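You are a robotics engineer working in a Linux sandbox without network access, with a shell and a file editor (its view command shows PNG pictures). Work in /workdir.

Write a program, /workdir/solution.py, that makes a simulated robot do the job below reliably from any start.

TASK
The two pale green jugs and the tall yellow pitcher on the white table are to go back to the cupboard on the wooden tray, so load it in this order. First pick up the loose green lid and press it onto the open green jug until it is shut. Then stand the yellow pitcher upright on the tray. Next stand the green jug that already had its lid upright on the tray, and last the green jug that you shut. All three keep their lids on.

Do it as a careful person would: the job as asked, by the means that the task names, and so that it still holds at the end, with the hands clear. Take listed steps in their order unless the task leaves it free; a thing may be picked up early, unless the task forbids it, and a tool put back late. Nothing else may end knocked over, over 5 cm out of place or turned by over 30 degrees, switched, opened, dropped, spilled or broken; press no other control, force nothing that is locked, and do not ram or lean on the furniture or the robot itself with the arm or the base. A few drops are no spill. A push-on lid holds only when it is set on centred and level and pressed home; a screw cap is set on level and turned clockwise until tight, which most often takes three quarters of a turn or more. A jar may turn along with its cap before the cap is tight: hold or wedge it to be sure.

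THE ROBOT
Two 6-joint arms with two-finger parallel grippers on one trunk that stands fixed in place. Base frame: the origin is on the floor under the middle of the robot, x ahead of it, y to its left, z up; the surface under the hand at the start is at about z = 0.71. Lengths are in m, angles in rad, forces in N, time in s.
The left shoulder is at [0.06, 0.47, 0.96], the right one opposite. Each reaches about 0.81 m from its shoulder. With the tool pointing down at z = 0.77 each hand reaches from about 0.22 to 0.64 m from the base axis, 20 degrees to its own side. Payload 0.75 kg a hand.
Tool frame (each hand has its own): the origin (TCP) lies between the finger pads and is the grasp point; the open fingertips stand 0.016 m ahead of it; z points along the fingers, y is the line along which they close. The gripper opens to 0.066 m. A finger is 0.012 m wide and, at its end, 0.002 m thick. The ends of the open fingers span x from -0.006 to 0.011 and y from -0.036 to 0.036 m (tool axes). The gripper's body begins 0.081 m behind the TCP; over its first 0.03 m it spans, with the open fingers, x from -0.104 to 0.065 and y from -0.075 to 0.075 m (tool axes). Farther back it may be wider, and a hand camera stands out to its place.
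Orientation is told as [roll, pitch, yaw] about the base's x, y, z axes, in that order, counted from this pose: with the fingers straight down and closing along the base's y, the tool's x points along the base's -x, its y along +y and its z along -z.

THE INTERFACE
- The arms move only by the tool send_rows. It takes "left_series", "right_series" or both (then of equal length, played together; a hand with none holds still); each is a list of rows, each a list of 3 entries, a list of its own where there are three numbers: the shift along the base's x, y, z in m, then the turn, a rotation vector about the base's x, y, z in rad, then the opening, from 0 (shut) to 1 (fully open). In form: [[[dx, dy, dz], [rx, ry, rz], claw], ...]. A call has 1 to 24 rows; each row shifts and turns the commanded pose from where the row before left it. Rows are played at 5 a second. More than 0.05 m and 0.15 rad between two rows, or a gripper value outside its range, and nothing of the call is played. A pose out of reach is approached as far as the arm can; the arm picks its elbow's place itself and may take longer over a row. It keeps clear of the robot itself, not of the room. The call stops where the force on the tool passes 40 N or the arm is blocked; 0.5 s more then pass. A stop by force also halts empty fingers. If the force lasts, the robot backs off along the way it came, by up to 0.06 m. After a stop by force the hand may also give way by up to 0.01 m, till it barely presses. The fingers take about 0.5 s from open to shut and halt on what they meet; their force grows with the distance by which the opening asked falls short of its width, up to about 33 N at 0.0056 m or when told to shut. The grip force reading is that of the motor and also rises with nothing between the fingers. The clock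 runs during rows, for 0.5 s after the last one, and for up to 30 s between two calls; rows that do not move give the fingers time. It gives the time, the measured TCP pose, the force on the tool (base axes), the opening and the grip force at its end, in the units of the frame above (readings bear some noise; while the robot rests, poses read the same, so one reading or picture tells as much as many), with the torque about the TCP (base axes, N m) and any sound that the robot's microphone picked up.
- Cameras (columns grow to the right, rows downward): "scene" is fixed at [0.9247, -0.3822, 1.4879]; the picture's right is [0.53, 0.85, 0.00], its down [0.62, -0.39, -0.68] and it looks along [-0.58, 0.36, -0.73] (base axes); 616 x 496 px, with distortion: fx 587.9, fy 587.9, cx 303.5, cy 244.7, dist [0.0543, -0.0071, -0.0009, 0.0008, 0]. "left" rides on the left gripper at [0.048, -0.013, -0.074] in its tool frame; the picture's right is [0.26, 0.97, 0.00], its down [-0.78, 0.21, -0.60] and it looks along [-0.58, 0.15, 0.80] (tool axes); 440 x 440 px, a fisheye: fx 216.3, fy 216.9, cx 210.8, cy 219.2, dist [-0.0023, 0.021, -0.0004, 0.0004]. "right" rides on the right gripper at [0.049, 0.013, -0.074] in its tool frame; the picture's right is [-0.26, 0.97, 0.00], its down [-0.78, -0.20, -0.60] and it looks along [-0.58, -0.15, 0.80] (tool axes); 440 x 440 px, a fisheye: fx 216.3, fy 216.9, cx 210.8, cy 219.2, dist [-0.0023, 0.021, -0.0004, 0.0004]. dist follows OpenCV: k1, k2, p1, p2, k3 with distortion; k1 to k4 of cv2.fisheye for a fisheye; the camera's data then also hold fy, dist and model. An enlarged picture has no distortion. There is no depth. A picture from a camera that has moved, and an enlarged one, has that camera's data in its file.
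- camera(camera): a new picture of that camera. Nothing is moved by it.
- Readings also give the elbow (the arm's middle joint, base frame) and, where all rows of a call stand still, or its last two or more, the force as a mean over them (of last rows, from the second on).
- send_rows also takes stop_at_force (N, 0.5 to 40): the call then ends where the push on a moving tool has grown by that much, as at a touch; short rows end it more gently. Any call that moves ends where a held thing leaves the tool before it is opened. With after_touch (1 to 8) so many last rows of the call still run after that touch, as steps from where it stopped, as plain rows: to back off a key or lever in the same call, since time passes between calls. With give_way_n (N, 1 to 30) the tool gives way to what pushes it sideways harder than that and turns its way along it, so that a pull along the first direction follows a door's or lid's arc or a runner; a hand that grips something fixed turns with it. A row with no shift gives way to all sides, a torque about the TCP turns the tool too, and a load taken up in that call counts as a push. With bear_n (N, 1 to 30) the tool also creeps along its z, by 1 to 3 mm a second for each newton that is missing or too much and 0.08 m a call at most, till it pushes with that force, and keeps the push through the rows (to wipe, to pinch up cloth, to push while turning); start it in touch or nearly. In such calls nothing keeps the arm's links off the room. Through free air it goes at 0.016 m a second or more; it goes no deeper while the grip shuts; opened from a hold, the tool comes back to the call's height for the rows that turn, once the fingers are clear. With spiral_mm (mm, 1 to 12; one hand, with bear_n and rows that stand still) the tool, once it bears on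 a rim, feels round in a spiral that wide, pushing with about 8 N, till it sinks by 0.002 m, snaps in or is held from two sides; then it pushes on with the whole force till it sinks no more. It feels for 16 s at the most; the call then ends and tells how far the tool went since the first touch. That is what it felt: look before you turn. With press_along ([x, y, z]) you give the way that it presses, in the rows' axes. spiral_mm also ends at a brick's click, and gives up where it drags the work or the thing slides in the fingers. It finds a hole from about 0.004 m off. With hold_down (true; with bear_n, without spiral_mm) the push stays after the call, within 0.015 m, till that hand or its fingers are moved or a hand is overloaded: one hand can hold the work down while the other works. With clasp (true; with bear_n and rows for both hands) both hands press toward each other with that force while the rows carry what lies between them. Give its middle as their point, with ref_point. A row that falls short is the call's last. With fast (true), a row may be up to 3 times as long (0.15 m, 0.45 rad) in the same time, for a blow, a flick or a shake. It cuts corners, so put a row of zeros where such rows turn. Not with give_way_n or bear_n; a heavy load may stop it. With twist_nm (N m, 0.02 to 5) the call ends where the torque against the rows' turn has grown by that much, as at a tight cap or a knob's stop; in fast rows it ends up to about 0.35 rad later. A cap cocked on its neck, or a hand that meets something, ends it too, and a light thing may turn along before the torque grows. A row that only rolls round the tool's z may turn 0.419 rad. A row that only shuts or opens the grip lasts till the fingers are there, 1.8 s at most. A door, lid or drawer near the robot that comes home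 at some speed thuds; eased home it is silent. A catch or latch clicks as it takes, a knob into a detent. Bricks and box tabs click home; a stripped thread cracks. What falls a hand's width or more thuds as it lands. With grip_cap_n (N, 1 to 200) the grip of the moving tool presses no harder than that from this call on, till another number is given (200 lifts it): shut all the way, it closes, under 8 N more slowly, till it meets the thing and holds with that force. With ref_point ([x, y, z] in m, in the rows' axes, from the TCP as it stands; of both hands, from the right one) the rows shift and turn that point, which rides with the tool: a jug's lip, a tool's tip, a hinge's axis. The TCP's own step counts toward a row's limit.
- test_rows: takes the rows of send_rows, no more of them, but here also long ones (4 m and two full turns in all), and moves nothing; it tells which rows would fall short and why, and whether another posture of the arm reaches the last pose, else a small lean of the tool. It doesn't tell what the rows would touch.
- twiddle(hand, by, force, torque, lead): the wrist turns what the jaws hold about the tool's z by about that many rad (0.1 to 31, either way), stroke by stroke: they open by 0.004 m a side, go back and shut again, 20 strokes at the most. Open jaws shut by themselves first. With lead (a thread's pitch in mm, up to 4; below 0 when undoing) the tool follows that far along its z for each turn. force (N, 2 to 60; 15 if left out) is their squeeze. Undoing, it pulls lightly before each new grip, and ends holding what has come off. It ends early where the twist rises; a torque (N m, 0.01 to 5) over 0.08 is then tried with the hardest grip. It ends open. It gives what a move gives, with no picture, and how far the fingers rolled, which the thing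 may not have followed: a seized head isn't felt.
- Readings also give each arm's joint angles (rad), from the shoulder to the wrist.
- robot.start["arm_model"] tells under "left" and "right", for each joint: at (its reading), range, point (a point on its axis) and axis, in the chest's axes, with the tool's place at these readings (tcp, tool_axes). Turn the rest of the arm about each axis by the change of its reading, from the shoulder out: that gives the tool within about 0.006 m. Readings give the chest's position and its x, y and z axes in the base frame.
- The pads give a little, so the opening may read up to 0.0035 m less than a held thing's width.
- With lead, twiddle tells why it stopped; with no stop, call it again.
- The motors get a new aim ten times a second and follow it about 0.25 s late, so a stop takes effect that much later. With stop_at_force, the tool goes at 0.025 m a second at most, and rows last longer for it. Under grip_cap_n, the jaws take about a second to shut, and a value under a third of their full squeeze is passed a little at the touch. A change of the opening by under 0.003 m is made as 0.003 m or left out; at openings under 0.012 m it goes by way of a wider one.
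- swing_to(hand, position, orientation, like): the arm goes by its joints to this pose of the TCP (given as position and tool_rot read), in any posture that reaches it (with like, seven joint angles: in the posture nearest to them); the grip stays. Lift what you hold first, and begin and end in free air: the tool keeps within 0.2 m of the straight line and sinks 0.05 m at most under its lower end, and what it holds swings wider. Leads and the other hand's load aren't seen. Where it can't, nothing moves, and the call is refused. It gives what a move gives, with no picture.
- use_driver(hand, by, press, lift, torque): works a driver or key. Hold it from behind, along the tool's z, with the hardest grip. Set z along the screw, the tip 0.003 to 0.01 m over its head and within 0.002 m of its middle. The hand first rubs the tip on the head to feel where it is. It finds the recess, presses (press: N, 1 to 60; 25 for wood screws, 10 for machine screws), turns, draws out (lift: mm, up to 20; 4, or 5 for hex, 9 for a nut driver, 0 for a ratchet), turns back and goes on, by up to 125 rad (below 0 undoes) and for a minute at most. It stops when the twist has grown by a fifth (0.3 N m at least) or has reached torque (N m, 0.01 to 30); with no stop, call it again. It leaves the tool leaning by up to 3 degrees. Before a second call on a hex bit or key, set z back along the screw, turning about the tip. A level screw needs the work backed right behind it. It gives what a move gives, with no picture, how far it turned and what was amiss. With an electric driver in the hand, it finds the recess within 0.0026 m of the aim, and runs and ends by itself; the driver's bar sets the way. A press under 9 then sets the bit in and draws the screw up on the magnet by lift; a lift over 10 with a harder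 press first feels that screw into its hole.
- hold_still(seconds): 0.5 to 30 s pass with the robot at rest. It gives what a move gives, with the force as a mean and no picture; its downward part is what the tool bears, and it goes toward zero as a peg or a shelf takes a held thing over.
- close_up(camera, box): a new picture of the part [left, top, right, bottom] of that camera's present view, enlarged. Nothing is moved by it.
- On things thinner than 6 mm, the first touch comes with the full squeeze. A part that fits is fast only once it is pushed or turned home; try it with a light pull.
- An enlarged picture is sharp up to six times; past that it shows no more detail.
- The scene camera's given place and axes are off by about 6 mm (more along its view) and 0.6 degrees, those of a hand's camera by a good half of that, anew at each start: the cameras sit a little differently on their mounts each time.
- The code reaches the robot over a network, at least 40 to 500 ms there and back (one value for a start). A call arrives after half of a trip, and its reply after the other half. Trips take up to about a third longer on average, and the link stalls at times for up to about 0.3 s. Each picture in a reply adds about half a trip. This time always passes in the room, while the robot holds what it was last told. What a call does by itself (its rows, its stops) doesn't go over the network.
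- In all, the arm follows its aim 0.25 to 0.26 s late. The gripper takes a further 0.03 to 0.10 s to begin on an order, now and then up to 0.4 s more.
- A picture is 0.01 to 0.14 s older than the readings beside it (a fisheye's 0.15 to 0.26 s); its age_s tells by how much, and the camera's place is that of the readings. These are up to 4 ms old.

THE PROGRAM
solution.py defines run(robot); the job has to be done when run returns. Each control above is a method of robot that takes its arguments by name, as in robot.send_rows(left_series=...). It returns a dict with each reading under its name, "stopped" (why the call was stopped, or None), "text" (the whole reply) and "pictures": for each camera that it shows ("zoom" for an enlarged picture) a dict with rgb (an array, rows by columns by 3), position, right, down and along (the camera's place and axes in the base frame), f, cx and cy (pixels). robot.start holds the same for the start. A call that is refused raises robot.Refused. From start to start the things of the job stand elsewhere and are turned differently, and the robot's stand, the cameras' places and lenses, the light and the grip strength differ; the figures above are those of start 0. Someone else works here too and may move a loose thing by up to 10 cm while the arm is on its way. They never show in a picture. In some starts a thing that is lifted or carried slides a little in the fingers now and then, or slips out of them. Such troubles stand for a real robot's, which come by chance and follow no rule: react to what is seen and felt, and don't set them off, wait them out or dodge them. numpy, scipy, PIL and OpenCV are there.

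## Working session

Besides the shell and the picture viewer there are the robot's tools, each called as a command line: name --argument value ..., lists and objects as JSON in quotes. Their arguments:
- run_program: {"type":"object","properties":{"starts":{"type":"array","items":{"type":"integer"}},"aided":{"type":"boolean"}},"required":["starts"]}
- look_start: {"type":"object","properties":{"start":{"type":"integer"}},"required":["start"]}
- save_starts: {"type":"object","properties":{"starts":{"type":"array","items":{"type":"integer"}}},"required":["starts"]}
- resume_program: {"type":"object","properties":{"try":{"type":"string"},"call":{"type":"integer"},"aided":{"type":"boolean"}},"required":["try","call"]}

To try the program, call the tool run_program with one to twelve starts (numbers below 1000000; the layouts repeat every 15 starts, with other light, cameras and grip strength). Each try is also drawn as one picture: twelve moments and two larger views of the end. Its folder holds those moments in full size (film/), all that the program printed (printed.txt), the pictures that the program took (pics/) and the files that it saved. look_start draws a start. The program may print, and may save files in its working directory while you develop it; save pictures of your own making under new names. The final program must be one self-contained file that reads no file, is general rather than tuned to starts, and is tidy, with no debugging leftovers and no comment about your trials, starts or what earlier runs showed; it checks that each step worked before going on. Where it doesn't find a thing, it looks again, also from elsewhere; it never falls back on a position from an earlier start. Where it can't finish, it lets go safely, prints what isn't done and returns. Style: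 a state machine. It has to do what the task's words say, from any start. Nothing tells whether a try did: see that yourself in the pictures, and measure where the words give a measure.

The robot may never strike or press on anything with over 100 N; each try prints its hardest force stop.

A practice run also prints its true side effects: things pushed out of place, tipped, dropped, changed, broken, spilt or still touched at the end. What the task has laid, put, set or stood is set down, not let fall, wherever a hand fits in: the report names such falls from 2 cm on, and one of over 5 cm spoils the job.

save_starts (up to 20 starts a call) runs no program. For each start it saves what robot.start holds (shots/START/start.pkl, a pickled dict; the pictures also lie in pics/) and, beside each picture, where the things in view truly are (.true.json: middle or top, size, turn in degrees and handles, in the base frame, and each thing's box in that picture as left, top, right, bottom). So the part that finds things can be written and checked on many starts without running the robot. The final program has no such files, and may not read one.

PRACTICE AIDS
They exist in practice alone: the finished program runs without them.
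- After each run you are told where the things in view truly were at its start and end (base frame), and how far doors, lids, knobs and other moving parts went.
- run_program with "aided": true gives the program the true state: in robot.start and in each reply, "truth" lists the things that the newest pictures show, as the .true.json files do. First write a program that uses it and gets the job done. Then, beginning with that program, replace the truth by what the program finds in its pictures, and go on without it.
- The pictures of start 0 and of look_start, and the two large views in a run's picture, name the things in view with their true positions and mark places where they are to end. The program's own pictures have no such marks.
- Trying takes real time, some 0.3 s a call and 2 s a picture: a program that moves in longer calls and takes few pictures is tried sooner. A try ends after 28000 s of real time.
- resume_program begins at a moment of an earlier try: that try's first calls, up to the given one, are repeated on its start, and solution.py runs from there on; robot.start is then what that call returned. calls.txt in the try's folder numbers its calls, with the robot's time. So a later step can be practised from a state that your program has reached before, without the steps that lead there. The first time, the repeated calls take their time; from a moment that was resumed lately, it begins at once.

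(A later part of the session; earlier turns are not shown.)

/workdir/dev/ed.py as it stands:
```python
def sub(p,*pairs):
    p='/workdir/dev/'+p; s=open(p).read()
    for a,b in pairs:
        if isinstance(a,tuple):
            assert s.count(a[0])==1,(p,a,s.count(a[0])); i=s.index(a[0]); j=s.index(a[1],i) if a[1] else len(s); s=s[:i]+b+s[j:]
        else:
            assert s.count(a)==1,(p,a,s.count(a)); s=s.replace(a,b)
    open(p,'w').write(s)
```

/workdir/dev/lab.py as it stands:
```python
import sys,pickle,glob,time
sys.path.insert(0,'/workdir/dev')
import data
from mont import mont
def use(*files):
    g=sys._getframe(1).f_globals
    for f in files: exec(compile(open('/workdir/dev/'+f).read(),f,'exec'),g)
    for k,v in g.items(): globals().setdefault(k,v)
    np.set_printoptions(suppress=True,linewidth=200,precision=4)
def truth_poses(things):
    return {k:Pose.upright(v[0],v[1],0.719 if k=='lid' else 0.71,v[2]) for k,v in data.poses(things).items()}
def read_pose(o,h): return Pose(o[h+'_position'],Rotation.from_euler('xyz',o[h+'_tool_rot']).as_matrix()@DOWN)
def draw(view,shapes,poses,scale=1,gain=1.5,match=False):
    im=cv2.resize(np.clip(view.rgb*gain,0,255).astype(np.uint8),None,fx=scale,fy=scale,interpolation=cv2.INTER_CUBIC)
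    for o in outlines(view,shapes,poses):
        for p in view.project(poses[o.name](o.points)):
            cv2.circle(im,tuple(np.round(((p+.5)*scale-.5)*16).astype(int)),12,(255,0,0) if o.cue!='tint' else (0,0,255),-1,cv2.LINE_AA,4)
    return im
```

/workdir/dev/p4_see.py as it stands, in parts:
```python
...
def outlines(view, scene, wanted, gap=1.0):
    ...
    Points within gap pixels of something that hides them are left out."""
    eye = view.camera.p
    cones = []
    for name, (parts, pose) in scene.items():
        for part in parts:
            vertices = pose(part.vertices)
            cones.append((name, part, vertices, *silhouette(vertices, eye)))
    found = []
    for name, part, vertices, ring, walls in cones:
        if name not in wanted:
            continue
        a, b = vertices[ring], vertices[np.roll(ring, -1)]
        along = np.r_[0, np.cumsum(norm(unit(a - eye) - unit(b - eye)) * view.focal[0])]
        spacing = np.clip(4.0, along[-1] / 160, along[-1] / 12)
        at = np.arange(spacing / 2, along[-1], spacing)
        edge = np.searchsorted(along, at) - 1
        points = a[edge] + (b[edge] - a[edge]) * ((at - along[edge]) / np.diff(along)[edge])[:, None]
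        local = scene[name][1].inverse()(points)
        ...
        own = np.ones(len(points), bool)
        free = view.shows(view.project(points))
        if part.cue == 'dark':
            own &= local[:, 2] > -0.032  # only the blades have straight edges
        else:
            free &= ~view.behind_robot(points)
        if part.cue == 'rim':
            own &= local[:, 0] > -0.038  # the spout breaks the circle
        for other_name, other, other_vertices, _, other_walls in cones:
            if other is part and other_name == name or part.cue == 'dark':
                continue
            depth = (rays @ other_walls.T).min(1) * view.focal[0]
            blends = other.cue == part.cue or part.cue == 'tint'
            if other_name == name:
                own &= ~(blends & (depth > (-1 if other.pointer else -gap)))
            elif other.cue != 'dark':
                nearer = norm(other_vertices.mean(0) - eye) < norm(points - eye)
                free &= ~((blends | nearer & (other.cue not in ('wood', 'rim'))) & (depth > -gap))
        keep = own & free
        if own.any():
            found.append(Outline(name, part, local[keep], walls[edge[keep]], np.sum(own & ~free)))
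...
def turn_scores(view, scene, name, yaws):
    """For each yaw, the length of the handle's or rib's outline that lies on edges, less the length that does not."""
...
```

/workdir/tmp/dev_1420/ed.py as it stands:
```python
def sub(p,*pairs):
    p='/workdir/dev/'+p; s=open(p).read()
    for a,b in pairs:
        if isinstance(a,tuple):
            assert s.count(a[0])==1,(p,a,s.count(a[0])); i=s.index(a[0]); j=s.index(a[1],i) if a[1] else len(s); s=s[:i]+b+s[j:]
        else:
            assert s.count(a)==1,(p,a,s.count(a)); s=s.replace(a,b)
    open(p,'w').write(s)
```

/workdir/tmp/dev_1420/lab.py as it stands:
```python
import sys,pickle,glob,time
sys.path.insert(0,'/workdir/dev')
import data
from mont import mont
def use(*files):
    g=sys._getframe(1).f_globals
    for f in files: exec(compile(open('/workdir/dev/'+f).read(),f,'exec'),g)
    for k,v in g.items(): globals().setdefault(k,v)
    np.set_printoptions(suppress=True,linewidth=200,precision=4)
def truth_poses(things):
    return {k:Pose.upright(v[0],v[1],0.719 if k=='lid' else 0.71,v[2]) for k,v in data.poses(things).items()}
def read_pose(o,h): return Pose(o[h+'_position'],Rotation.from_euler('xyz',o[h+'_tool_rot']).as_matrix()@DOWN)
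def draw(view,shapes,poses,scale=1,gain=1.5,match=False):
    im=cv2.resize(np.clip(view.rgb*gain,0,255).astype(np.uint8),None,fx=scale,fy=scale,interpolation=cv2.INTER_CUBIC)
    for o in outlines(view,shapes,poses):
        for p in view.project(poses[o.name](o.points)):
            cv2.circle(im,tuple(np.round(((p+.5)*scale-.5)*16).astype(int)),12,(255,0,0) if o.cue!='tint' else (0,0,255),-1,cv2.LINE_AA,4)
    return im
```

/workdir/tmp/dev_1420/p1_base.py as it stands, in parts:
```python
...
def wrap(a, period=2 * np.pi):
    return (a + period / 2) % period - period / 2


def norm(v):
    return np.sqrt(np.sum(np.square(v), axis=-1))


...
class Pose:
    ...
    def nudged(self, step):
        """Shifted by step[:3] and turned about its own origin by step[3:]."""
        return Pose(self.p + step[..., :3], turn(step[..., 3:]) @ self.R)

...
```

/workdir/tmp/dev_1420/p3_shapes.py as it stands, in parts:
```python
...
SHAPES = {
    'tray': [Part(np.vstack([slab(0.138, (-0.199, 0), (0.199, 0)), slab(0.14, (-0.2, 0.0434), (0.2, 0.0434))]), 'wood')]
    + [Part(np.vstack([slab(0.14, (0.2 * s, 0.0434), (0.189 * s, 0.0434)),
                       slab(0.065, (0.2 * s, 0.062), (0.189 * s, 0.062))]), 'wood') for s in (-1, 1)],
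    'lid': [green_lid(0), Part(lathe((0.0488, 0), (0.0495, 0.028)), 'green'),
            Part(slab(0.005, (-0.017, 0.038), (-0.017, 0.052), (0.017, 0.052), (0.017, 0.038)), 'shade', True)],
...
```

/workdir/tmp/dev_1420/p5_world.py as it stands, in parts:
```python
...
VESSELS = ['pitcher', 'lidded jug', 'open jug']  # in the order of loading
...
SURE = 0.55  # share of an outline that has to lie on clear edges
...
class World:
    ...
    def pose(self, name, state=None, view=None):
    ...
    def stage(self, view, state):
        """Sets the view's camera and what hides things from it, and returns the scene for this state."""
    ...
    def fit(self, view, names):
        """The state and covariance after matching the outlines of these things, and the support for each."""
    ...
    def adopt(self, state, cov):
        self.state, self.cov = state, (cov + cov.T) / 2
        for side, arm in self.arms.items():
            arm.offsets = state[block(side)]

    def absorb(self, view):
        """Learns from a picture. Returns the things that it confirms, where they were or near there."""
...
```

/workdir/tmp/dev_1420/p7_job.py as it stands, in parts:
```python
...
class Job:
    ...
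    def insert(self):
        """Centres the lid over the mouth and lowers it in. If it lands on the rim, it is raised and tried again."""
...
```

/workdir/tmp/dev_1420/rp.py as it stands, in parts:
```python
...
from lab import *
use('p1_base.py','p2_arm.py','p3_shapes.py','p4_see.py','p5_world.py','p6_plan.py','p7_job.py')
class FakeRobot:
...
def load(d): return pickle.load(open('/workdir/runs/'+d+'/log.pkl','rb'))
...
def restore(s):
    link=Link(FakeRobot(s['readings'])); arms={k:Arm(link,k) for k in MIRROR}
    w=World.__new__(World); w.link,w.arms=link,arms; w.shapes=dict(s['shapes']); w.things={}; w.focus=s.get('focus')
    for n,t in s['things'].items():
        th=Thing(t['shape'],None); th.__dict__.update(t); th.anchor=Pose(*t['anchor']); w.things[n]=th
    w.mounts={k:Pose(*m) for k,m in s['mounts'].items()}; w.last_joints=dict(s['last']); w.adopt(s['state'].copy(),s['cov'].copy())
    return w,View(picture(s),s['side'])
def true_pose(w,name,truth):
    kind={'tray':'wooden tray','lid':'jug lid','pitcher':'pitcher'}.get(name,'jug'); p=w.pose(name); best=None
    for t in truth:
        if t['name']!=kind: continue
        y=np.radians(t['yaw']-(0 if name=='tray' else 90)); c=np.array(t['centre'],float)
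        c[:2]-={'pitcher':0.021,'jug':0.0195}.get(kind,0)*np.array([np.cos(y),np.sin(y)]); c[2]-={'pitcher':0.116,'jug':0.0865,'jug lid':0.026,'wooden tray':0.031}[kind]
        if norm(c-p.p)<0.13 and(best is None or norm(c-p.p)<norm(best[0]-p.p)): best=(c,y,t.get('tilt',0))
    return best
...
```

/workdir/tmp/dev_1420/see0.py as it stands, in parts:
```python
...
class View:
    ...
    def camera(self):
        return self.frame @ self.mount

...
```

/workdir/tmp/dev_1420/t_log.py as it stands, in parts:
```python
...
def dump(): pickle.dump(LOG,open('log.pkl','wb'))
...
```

View /workdir/tmp/m.png

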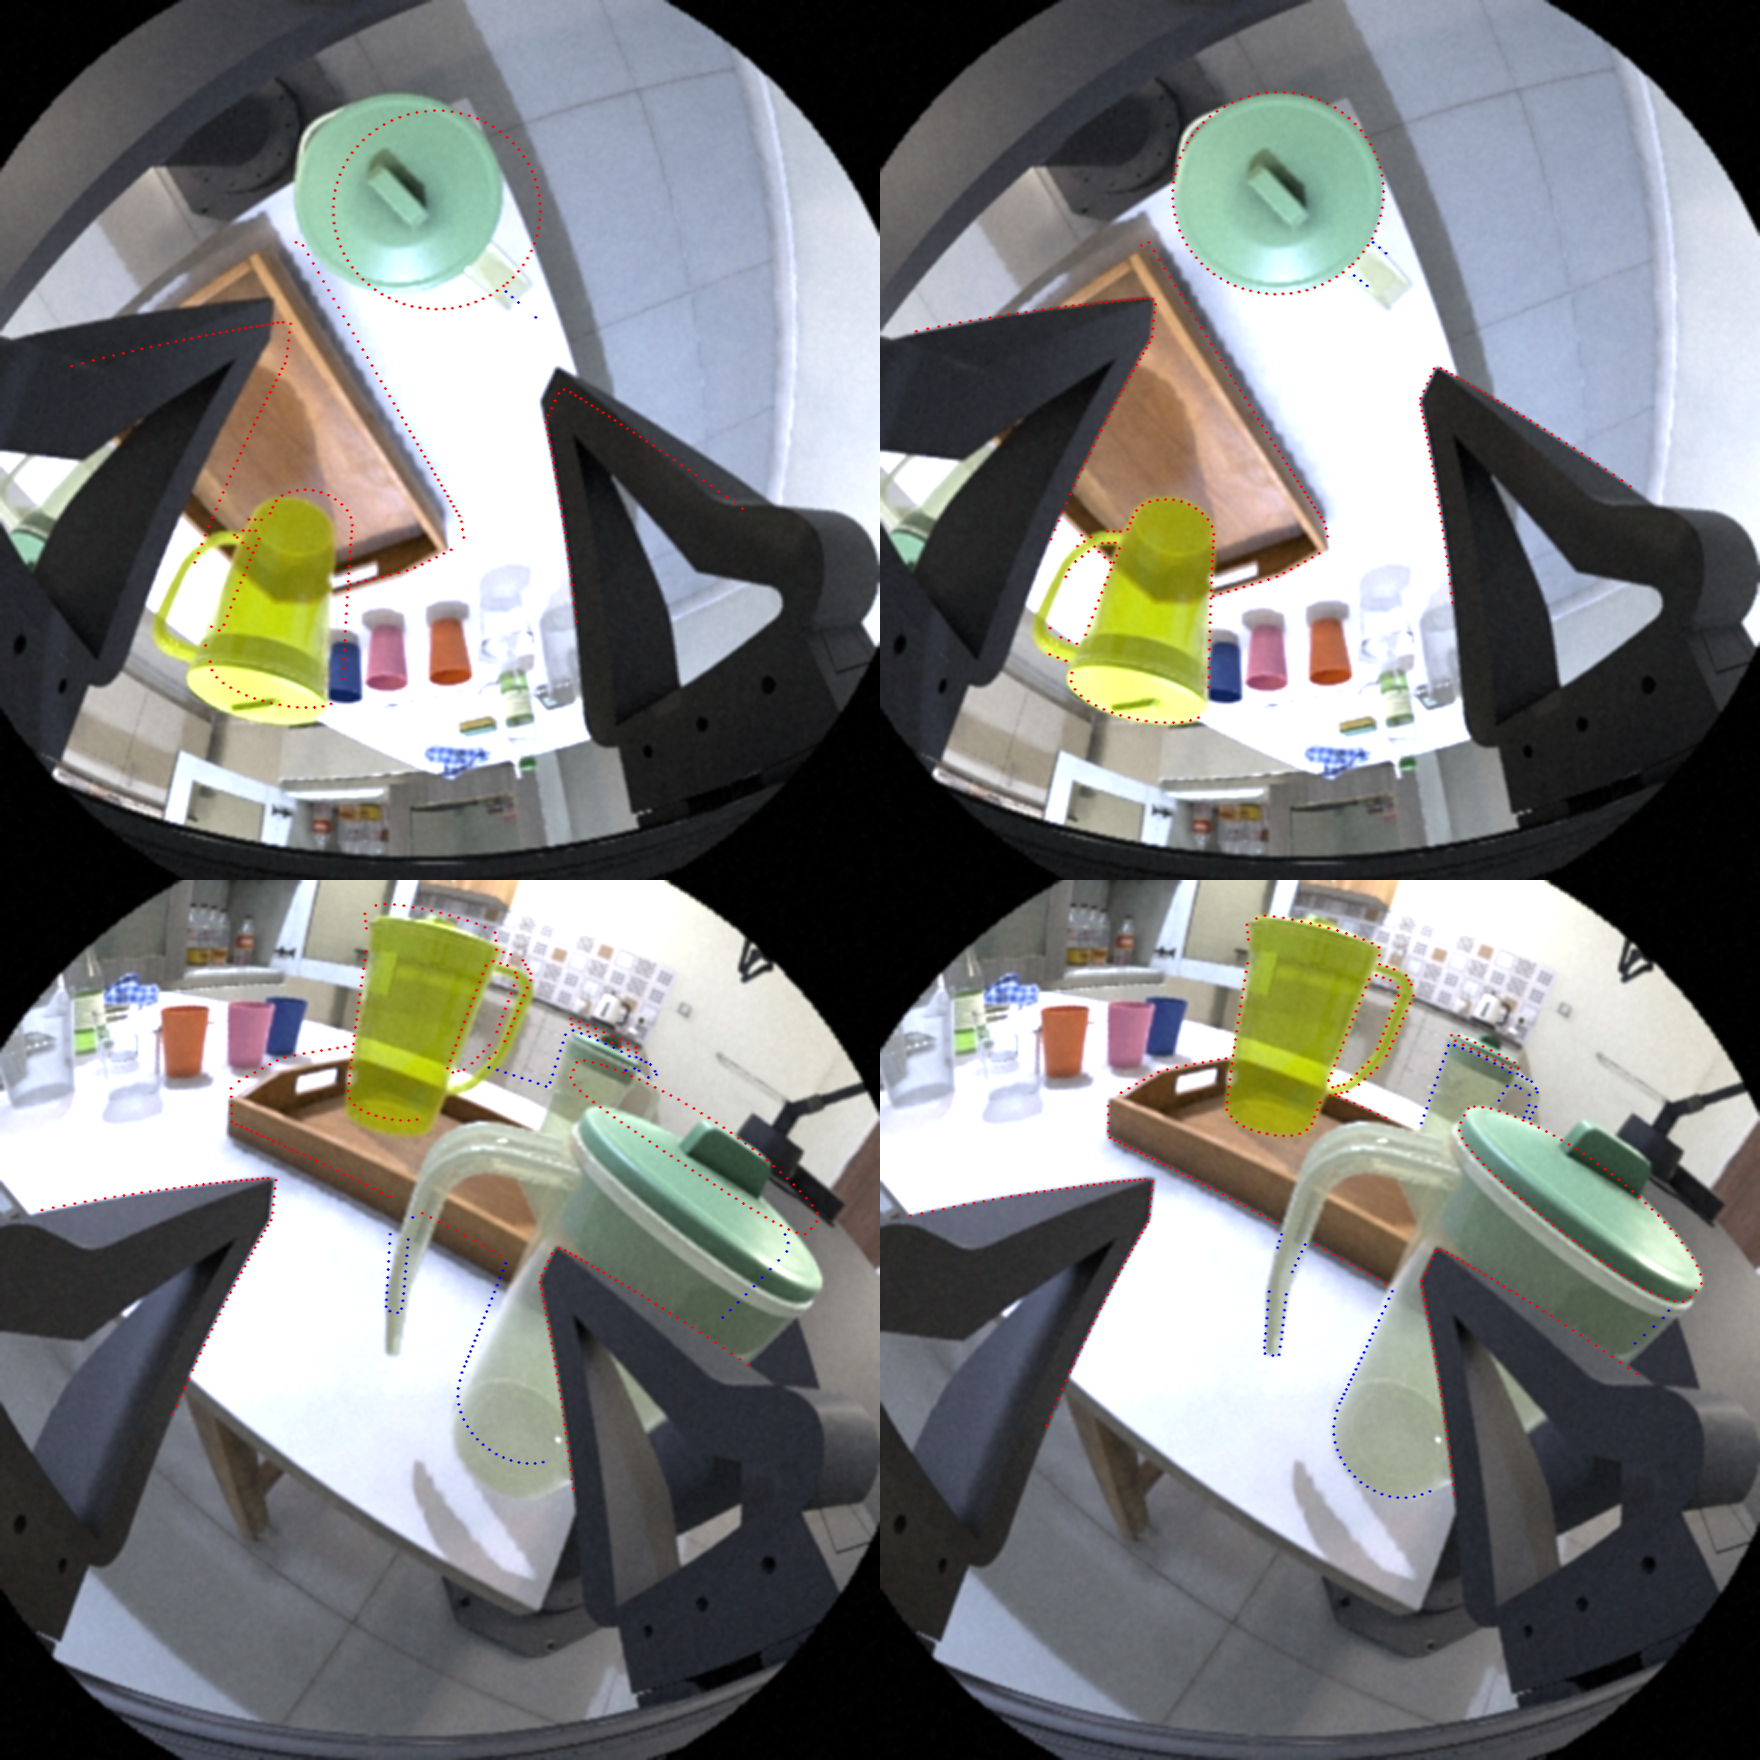

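```bash
cd /workdir; export OMP_NUM_THREADS=1; cat > dev/ty.py <<'E'
# margins of right and wrong winners in the search for a handle's direction
import sys; sys.path.insert(0,'/workdir/dev')
from rp import *
part=int(sys.argv[1]); out=[]; yaws=np.linspace(0,2*np.pi,90,endpoint=False)
for d in sorted(glob.glob('/workdir/runs/01[89]_start*'))[part::2]:
    S,T=load(d.split('/')[-1])
    for k,s in enumerate(S[:-1]):
        if s['step'] not in('survey','study','reach','take','release') or (k%4 and not s['side']): continue
        w,v=restore(s); st,cv_,votes=w.fit(v,[*w.things,'fingers']); w.adopt(st,cv_)
        for n in VESSELS:
            if n not in w.things or w.things[n].carrier or n not in votes or votes[n][0]<SURE or votes[n][1]<0.3: continue
            t=true_pose(w,n,s['truth'])
            if t is None: continue
            sc=w.stage(v,w.state); sc[n]=SHAPES[w.things[n].shape],sc[n][1]
            V=turn_scores(v,sc,n,yaws); b=np.argmax(V); riv=V[np.abs(wrap(yaws-yaws[b]))>0.5].max()
            out.append((d.split('/')[-1],k,n,w.things[n].shape,s['side'],s['step'],round(V[b]-max(riv,0),3),round(np.degrees(wrap(yaws[b]-t[1])))))
    pickle.dump(out,open('/workdir/tmp/ty%d.pkl'%part,'wb'))
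E
cat > dev/ty2.py <<'E'
import pickle,numpy as np
O=pickle.load(open('/workdir/tmp/ty0.pkl','rb'))+pickle.load(open('/workdir/tmp/ty1.pkl','rb'))
for sh in('open jug','shut jug','pitcher'):
  for hand in(False,True):
    o=[x for x in O if x[3]==sh and bool(x[4])==hand]
    g=[x[6] for x in o if abs(x[7])<12]; b=[x[6] for x in o if abs(x[7])>=12]
    print(sh,hand,len(g),np.round(np.percentile(g,[5,25,50,90]),3) if g else '',len(b),np.round(sorted(b)[-5:],3))
for x in sorted([x for x in O if abs(x[7])>=12],key=lambda x:-x[6])[:6]: print(x)
E
cat > tmp/e.py <<'E'
import sys; sys.path.insert(0,'dev')
from ed import sub
sub('p4_see.py',
('''    for name, part, vertices, ring, walls in cones:
''','''    for index, (name, part, vertices, ring, walls) in enumerate(cones):
'''),
(('        for other_name, other, other_vertices, _, other_walls in cones:','            blends ='),'''        for other_index, (other_name, other, other_vertices, _, other_walls) in enumerate(cones):
            if other_index == index or part.cue == 'dark':
                continue
            yields = other_name == name and other.pointer and other_index > index  # an edge that two pieces share counts once
            depth = ((rays * view.focal[0] - 2 * yields * walls[edge]) @ other_walls.T).min(1)
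'''))
E
python3 tmp/e.py; (timeout 560 python3 dev/ty.py 0 &  timeout 560 python3 dev/ty.py 1; wait); python3 dev/ty2.py
```

```text
open jug False 25 [0.011 0.016 0.018 0.035] 3 [0.    0.    0.001]
open jug True 55 [0.023 0.034 0.036 0.04 ] 4 [0.    0.    0.001 0.016]
shut jug False 184 [0.    0.011 0.021 0.069] 45 [0.001 0.001 0.003 0.004 0.011]
shut jug True 256 [0.002 0.02  0.032 0.081] 64 [0.006 0.008 0.01  0.022 0.047]
pitcher False 138 [0.021 0.035 0.072 0.149] 0 []
pitcher True 158 [0.006 0.018 0.057 0.202] 70 [0.007 0.01  0.013 0.016 0.079]
('018_start107', 69, 'pitcher', 'pitcher', 'left', 'release', np.float64(0.079), 25)
('018_start103', 90, 'lidded jug', 'shut jug', 'right', 'take', np.float64(0.047), 18)
('019_start2012', 49, 'lidded jug', 'shut jug', 'right', 'release', np.float64(0.022), 132)
('018_start102', 51, 'pitcher', 'pitcher', 'right', 'take', np.float64(0.016), 67)
('019_start2006', 7, 'open jug', 'open jug', 'right', 'survey', np.float64(0.016), -167)
('018_start102', 48, 'pitcher', 'pitcher', 'right', 'reach', np.float64(0.013), 75)
```

```bash
cd /workdir; export OMP_NUM_THREADS=1; python3 - <<'E'
import sys; sys.path.insert(0,'/workdir/dev')
from rp import *
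for d in sorted(glob.glob('/workdir/runs/01[5689]_start*')):
    S,T=load(d.split('/')[-1]); P={}
    for k,s in enumerate(S):
        for t in s['truth']:
            if t['name'] not in('jug','pitcher','jug lid','pitcher lid','tray') and 'centre' in t: P.setdefault(t['name'],set()).add(tuple(np.round(t['centre'][:2],2).tolist()))
    print(d.split('/')[-1],{k:sorted(v) for k,v in P.items()} if any(len(v)>1 for v in P.values()) else '', end=' ')
E
```

```text
015_start1 {'wooden tray': [(0.54, -0.14)], 'plastic cup': [(0.94, -0.2), (0.96, -0.3)]} 015_start2 {'wooden tray': [(0.58, -0.06)], 'plastic cup': [(0.76, -0.46), (0.82, -0.38), (0.91, -0.33)]} 015_start3 {'wooden tray': [(0.54, -0.04)], 'plastic cup': [(0.94, -0.1), (0.96, -0.2)]} 015_start4  015_start5 {'wooden tray': [(0.54, -0.16)], 'plastic cup': [(0.94, -0.22), (0.96, -0.32)]} 015_start6  015_start7 {'wooden tray': [(0.54, -0.01)], 'plastic cup': [(0.72, -0.42), (0.78, -0.34), (0.87, -0.29)], 'tumbler': [(0.92, -0.18)]} 015_start8 {'wooden tray': [(0.54, -0.1)], 'plastic cup': [(0.94, -0.16), (0.96, -0.26)], 'tumbler': [(0.93, 0.05)]} 016_start1 {'wooden tray': [(0.54, -0.14)], 'plastic cup': [(0.94, -0.2), (0.96, -0.3)], 'tumbler': [(0.93, 0.01)]} 016_start10 {'wooden tray': [(0.54, -0.07)], 'plastic cup': [(0.94, -0.13), (0.96, -0.23)]} 016_start11 {'wooden tray': [(0.54, -0.02)], 'plastic cup': [(0.72, -0.43), (0.78, -0.34), (0.87, -0.29)]} 016_start12 {'wooden tray': [(0.54, -0.1)], 'plastic cup': [(0.94, -0.16), (0.96, -0.26)]} 016_start13  016_start14 {'wooden tray': [(0.49, -0.03)], 'plastic cup': [(0.89, -0.09), (0.91, -0.19), (0.92, 0.01)], 'tumbler': [(0.88, 0.12)]} 016_start5 {'wooden tray': [(0.54, -0.16)], 'plastic cup': [(0.94, -0.22), (0.96, -0.32), (0.97, -0.12)], 'tumbler': [(0.93, -0.01)]}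 016_start6 {'wooden tray': [(0.49, -0.01)], 'plastic cup': [(0.89, -0.07), (0.92, 0.03)], 'tumbler': [(0.88, 0.14)]} 016_start9 {'wooden tray': [(0.54, -0.16)], 'plastic cup': [(0.94, -0.22), (0.96, -0.32)]} 018_start100 {'wooden tray': [(0.54, -0.07)], 'plastic cup': [(0.94, -0.13), (0.96, -0.23)]} 018_start101 {'wooden tray': [(0.54, -0.02)], 'plastic cup': [(0.72, -0.43), (0.78, -0.34), (0.87, -0.29)]} 018_start102 {'wooden tray': [(0.54, -0.1)], 'plastic cup': [(0.94, -0.16), (0.96, -0.26)]} 018_start103 {'wooden tray': [(0.54, -0.07)], 'plastic cup': [(0.94, -0.13), (0.96, -0.23)]} 018_start104 {'wooden tray': [(0.49, -0.03)], 'plastic cup': [(0.89, -0.09), (0.91, -0.19), (0.92, 0.01)], 'tumbler': [(0.88, 0.12)]} 018_start105 {'wooden tray': [(0.49, -0.0)], 'plastic cup': [(0.89, -0.06), (0.91, -0.16), (0.92, 0.04)], 'tumbler': [(0.88, 0.14)]} 018_start106 {'wooden tray': [(0.54, -0.14)], 'plastic cup': [(0.94, -0.2), (0.96, -0.3)], 'tumbler': [(0.93, 0.01)]} 018_start107 {'wooden tray': [(0.58, -0.06)], 'plastic cup': [(0.76, -0.46), (0.82, -0.38), (0.91, -0.33)]} 019_start2001 {'wooden tray': [(0.49, -0.01)], 'plastic cup': [(0.89, -0.07), (0.91, -0.17), (0.92, 0.03)], 'tumbler': [(0.88, 0.14)]} 019_start2002 {'wooden tray': [(0.54, -0.01)], 'plastic cup': [(0.72, -0.42), (0.78, -0.34), (0.87, -0.29)], 'tumbler': [(0.92, -0.18)]} 019_start2003  019_start2004 {'wooden tray': [(0.54, -0.16)], 'plastic cup': [(0.94, -0.22), (0.96, -0.32)]} 019_start2005 {'wooden tray': [(0.54, -0.07)], 'plastic cup': [(0.94, -0.13), (0.96, -0.23)]} 019_start2006 {'wooden tray': [(0.54, -0.02)], 'plastic cup': [(0.72, -0.43), (0.78, -0.34), (0.87, -0.29)]} 019_start2007 {'wooden tray': [(0.54, -0.1)], 'plastic cup': [(0.94, -0.16), (0.96, -0.26)]} 019_start2008 {'wooden tray': [(0.54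, -0.07)], 'plastic cup': [(0.94, -0.13), (0.96, -0.23)]} 019_start2009 {'wooden tray': [(0.49, -0.03)], 'plastic cup': [(0.89, -0.09), (0.91, -0.19), (0.92, 0.01)], 'tumbler': [(0.88, 0.12)]} 019_start2010 {'wooden tray': [(0.49, -0.0)], 'plastic cup': [(0.89, -0.06), (0.91, -0.16)], 'tumbler': [(0.88, 0.14)]} 019_start2011 {'wooden tray': [(0.54, -0.14)], 'plastic cup': [(0.94, -0.2), (0.96, -0.3)], 'tumbler': [(0.93, 0.01)]} 019_start2012 {'wooden tray': [(0.58, -0.06)], 'plastic cup': [(0.76, -0.46), (0.82, -0.38)]} 
```

```bash
cd /workdir; export OMP_NUM_THREADS=1; cat dev/e4.py; cat > dev/mv.py <<'E'
# support of things that are where they are believed, and of things whose belief is displaced; and what absorb makes of the latter
import sys; sys.path.insert(0,'/workdir/dev')
from rp import *
part=int(sys.argv[1]); out=[]; rng=np.random.default_rng(part)
for d in sorted(glob.glob('/workdir/runs/01[89]_start*'))[part::2]:
    S,T=load(d.split('/')[-1])
    for k,s in enumerate(S):
        if k<8 or rng.random()>0.4: continue
        w,v=restore(s); w.focus=None; _,_,votes=w.fit(v,[*w.things,'fingers'])
        for n in w.things:
            if n in votes and not w.things[n].carrier: out.append(('same',d.split('/')[-1],k,n,s['side'],s['step'],*votes[n],n in s['seen']))
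        c=[n for n in w.things if n in votes and not w.things[n].carrier and votes[n][1]>0.3]
        if not c or rng.random()>0.6: continue
        n=c[rng.integers(len(c))]; p0=w.pose(n); a=rng.random()*7; r=rng.uniform(0.01,0.1); th=w.things[n]
        th.anchor=th.anchor.nudged(np.array([r*np.cos(a),r*np.sin(a),0,0,0,rng.normal()*0.2])); cam0=w.camera(v,w.state)
        _,_,vo=w.fit(v,[*w.things,'fingers']); seen=w.absorb(v)
        out.append(('moved',d.split('/')[-1],k,n,s['side'],s['step'],*vo.get(n,(0,0)),n in seen,r,norm(w.pose(n).p-p0.p),votes[n][1]))
    pickle.dump(out,open('/workdir/tmp/mv%d.pkl'%part,'wb'))
E
cat > dev/mv2.py <<'E'
import pickle,numpy as np,collections
O=pickle.load(open('/workdir/tmp/mv0.pkl','rb'))+pickle.load(open('/workdir/tmp/mv1.pkl','rb'))
A=[o for o in O if o[0]=='same']; B=[o for o in O if o[0]=='moved']; print(len(A),len(B))
for n in('tray','lid','pitcher','lidded jug','open jug'):
  for hand in(False,True):
    a=np.array([o[6:8] for o in A if o[3]==n and bool(o[4])==hand]); b=[o for o in B if o[3]==n and bool(o[4])==hand]
    f=a[a[:,1]>=0.5,0]; g=[o[6] for o in b if o[7]>=0.5]
    print(n,hand,len(f),np.sort(f)[:4].round(2),'| moved',len(b),np.percentile(g,[50,90,100]).round(2) if g else '','refound',sum(o[8] and o[10]<0.012 for o in b),'wrong',sum(o[8] and o[10]>=0.012 for o in b))
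for o in sorted([o for o in A if o[7]>=0.5],key=lambda o:o[6])[:10]: print(o[1:6],np.round(o[6:8],2),o[8])
for o in B:
    if o[8] and o[10]>=0.012: print('wrong',o[1:6],np.round(o[6:8],2),np.round(o[9:],3))
E
(timeout 560 python3 dev/mv.py 0 &  timeout 560 python3 dev/mv.py 1; wait); python3 dev/mv2.py
```

```text
from replay import *
import replay
replay_g=replay.__dict__; exec(compile(open('dev/p6_plan.py').read(),'p6','exec'),replay_g); from replay import *
def world(s,shift=None):
    d,T=data.load(s); w=make(d)
    for n in NAMES:
        t=T[KEY[n]]; w.put(n,Pose.upright(t[0],t[1],0.719 if n=='lid' else 0.71,t[2]),standing(.001,.01))
    return w
def lean(g): return np.degrees(np.arccos(-g.hold.R[2,2]))
def full(w,verbose=True):
    P=Planner(w); out=[]; t=time.time(); ok=True
    try:
        g=P.lid_grasp(); y,b,v=P.lid_turn(g.side,g.grip)
        out.append('lid %s%+d lean%.0f skew%.0f v%.1f/%.1f'%(g.side[0],g.bend,lean(g),np.degrees(wrap(Pose(R=g.hold.R@DOWN).yaw,np.pi)),g.value,v))
    except Setback as e: out.append('lid FAIL'); ok=False
    w.things.pop('lid'); w.things['open jug'].shape='shut jug'; slots=P.slots()
    for n in list(slots):
        try:
            g=P.vessel_grasp(n,slots); poses,v=P.carriage(n,g.side,g.bend,g.grip,w.pose(n)@g.hold@g.grip,slots)
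            q=inverse(g.side,backed_off(w.pose(n)@g.hold,APPROACH),g.bend); vp=P.viewpoint(g.side,w.pose(n).p+[0,0,.17]); r=P.route(g.side,PARKED if vp is None else vp,q,GRIP_OPENING)
            e=w.pose('tray').inverse()(poses.p[-1])
            out.append('%s %s%+d l%.0f%s s%.0f v%.1f/%.1f (%.2f %.2f %.0f)%s'%(n[0],g.side[0],g.bend,lean(g),'U' if g.hold.R[2,0]>0 else 'd',np.degrees((g.hold@g.grip).yaw),g.value,v,e[0],e[1],np.degrees(wrap(poses.yaw[-1]-poses.yaw[0])),'' if vp is not None else ' NOVIEW'))
            w.put(n,poses[-1],standing(.001,.01))
        except Setback as e: out.append(n[0]+' FAIL '+str(e)[:12]); w.put(n,Pose(slots[n]),standing(.001,.01)); ok=False
        slots.pop(n)
    return ok,' | '.join(out)+' %.0fs'%(time.time()-t)
if __name__=='__main__':
    for s in range(15): print(s,full(world(s))[1])
2356 411
tray False 214 [0.66 0.69 0.72 0.73] | moved 69 [0.06 0.25 0.54] refound 45 wrong 1
tray True 37 [0.55 0.63 0.65 0.7 ] | moved 21 [0.09 0.31 0.42] refound 7 wrong 0
lid False 37 [0.81 0.87 0.88 0.88] | moved 5 [0.03 0.08 0.08] refound 5 wrong 0
lid True 40 [0.57 0.71 0.83 0.83] | moved 10 [0.06 0.39 0.78] refound 8 wrong 1
pitcher False 299 [0.76 0.76 0.77 0.78] | moved 87 [0.08 0.2  0.4 ] refound 63 wrong 0
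pitcher True 66 [0.84 0.86 0.86 0.86] | moved 18 [0.09 0.26 0.35] refound 12 wrong 0
lidded jug False 236 [0.79 0.79 0.8  0.8 ] | moved 66 [0.05 0.14 0.45] refound 61 wrong 0
lidded jug True 87 [0.46 0.46 0.49 0.5 ] | moved 28 [0.14 0.45 0.65] refound 10 wrong 1
open jug False 247 [0.63 0.63 0.65 0.66] | moved 64 [0.08 0.2  0.32] refound 52 wrong 0
open jug True 84 [0.2  0.21 0.24 0.41] | moved 43 [0.07 0.22 0.79] refound 17 wrong 1
('018_start104', 71, 'open jug', 'left', 'release') [0.2  0.56] False
('019_start2002', 33, 'open jug', 'right', 'reach') [0.21 0.58] False
('018_start103', 71, 'open jug', 'left', 'take') [0.24 0.6 ] False
('019_start2006', 43, 'open jug', 'right', 'take') [0.41 0.61] False
('018_start104', 75, 'lidded jug', 'right', 'reach') [0.46 0.64] False
('019_start2001', 73, 'lidded jug', 'right', 'reach') [0.46 0.71] False
('019_start2001', 76, 'lidded jug', 'right', 'take') [0.49 0.73] False
('018_start104', 78, 'lidded jug', 'right', 'take') [0.5  0.65] False
('018_start103', 80, 'open jug', 'left', 'lower') [0.54 0.52] True
('019_start2007', 58, 'tray', 'left', 'study') [0.55 0.65] True
wrong ('018_start105', 42, 'tray', None, 'lower') [0.54 0.54] [0.048 0.048 0.507]
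wrong ('018_start105', 47, 'lidded jug', 'right', 'lower') [0.01 0.76] [0.094 0.013 0.856]
wrong ('019_start2004', 61, 'open jug', 'left', 'lower') [0.18 0.87] [0.044 0.019 0.85 ]
wrong ('019_start2008', 18, 'lid', 'right', 'reach') [0.78 1.  ] [0.015 0.016 1.   ]
```

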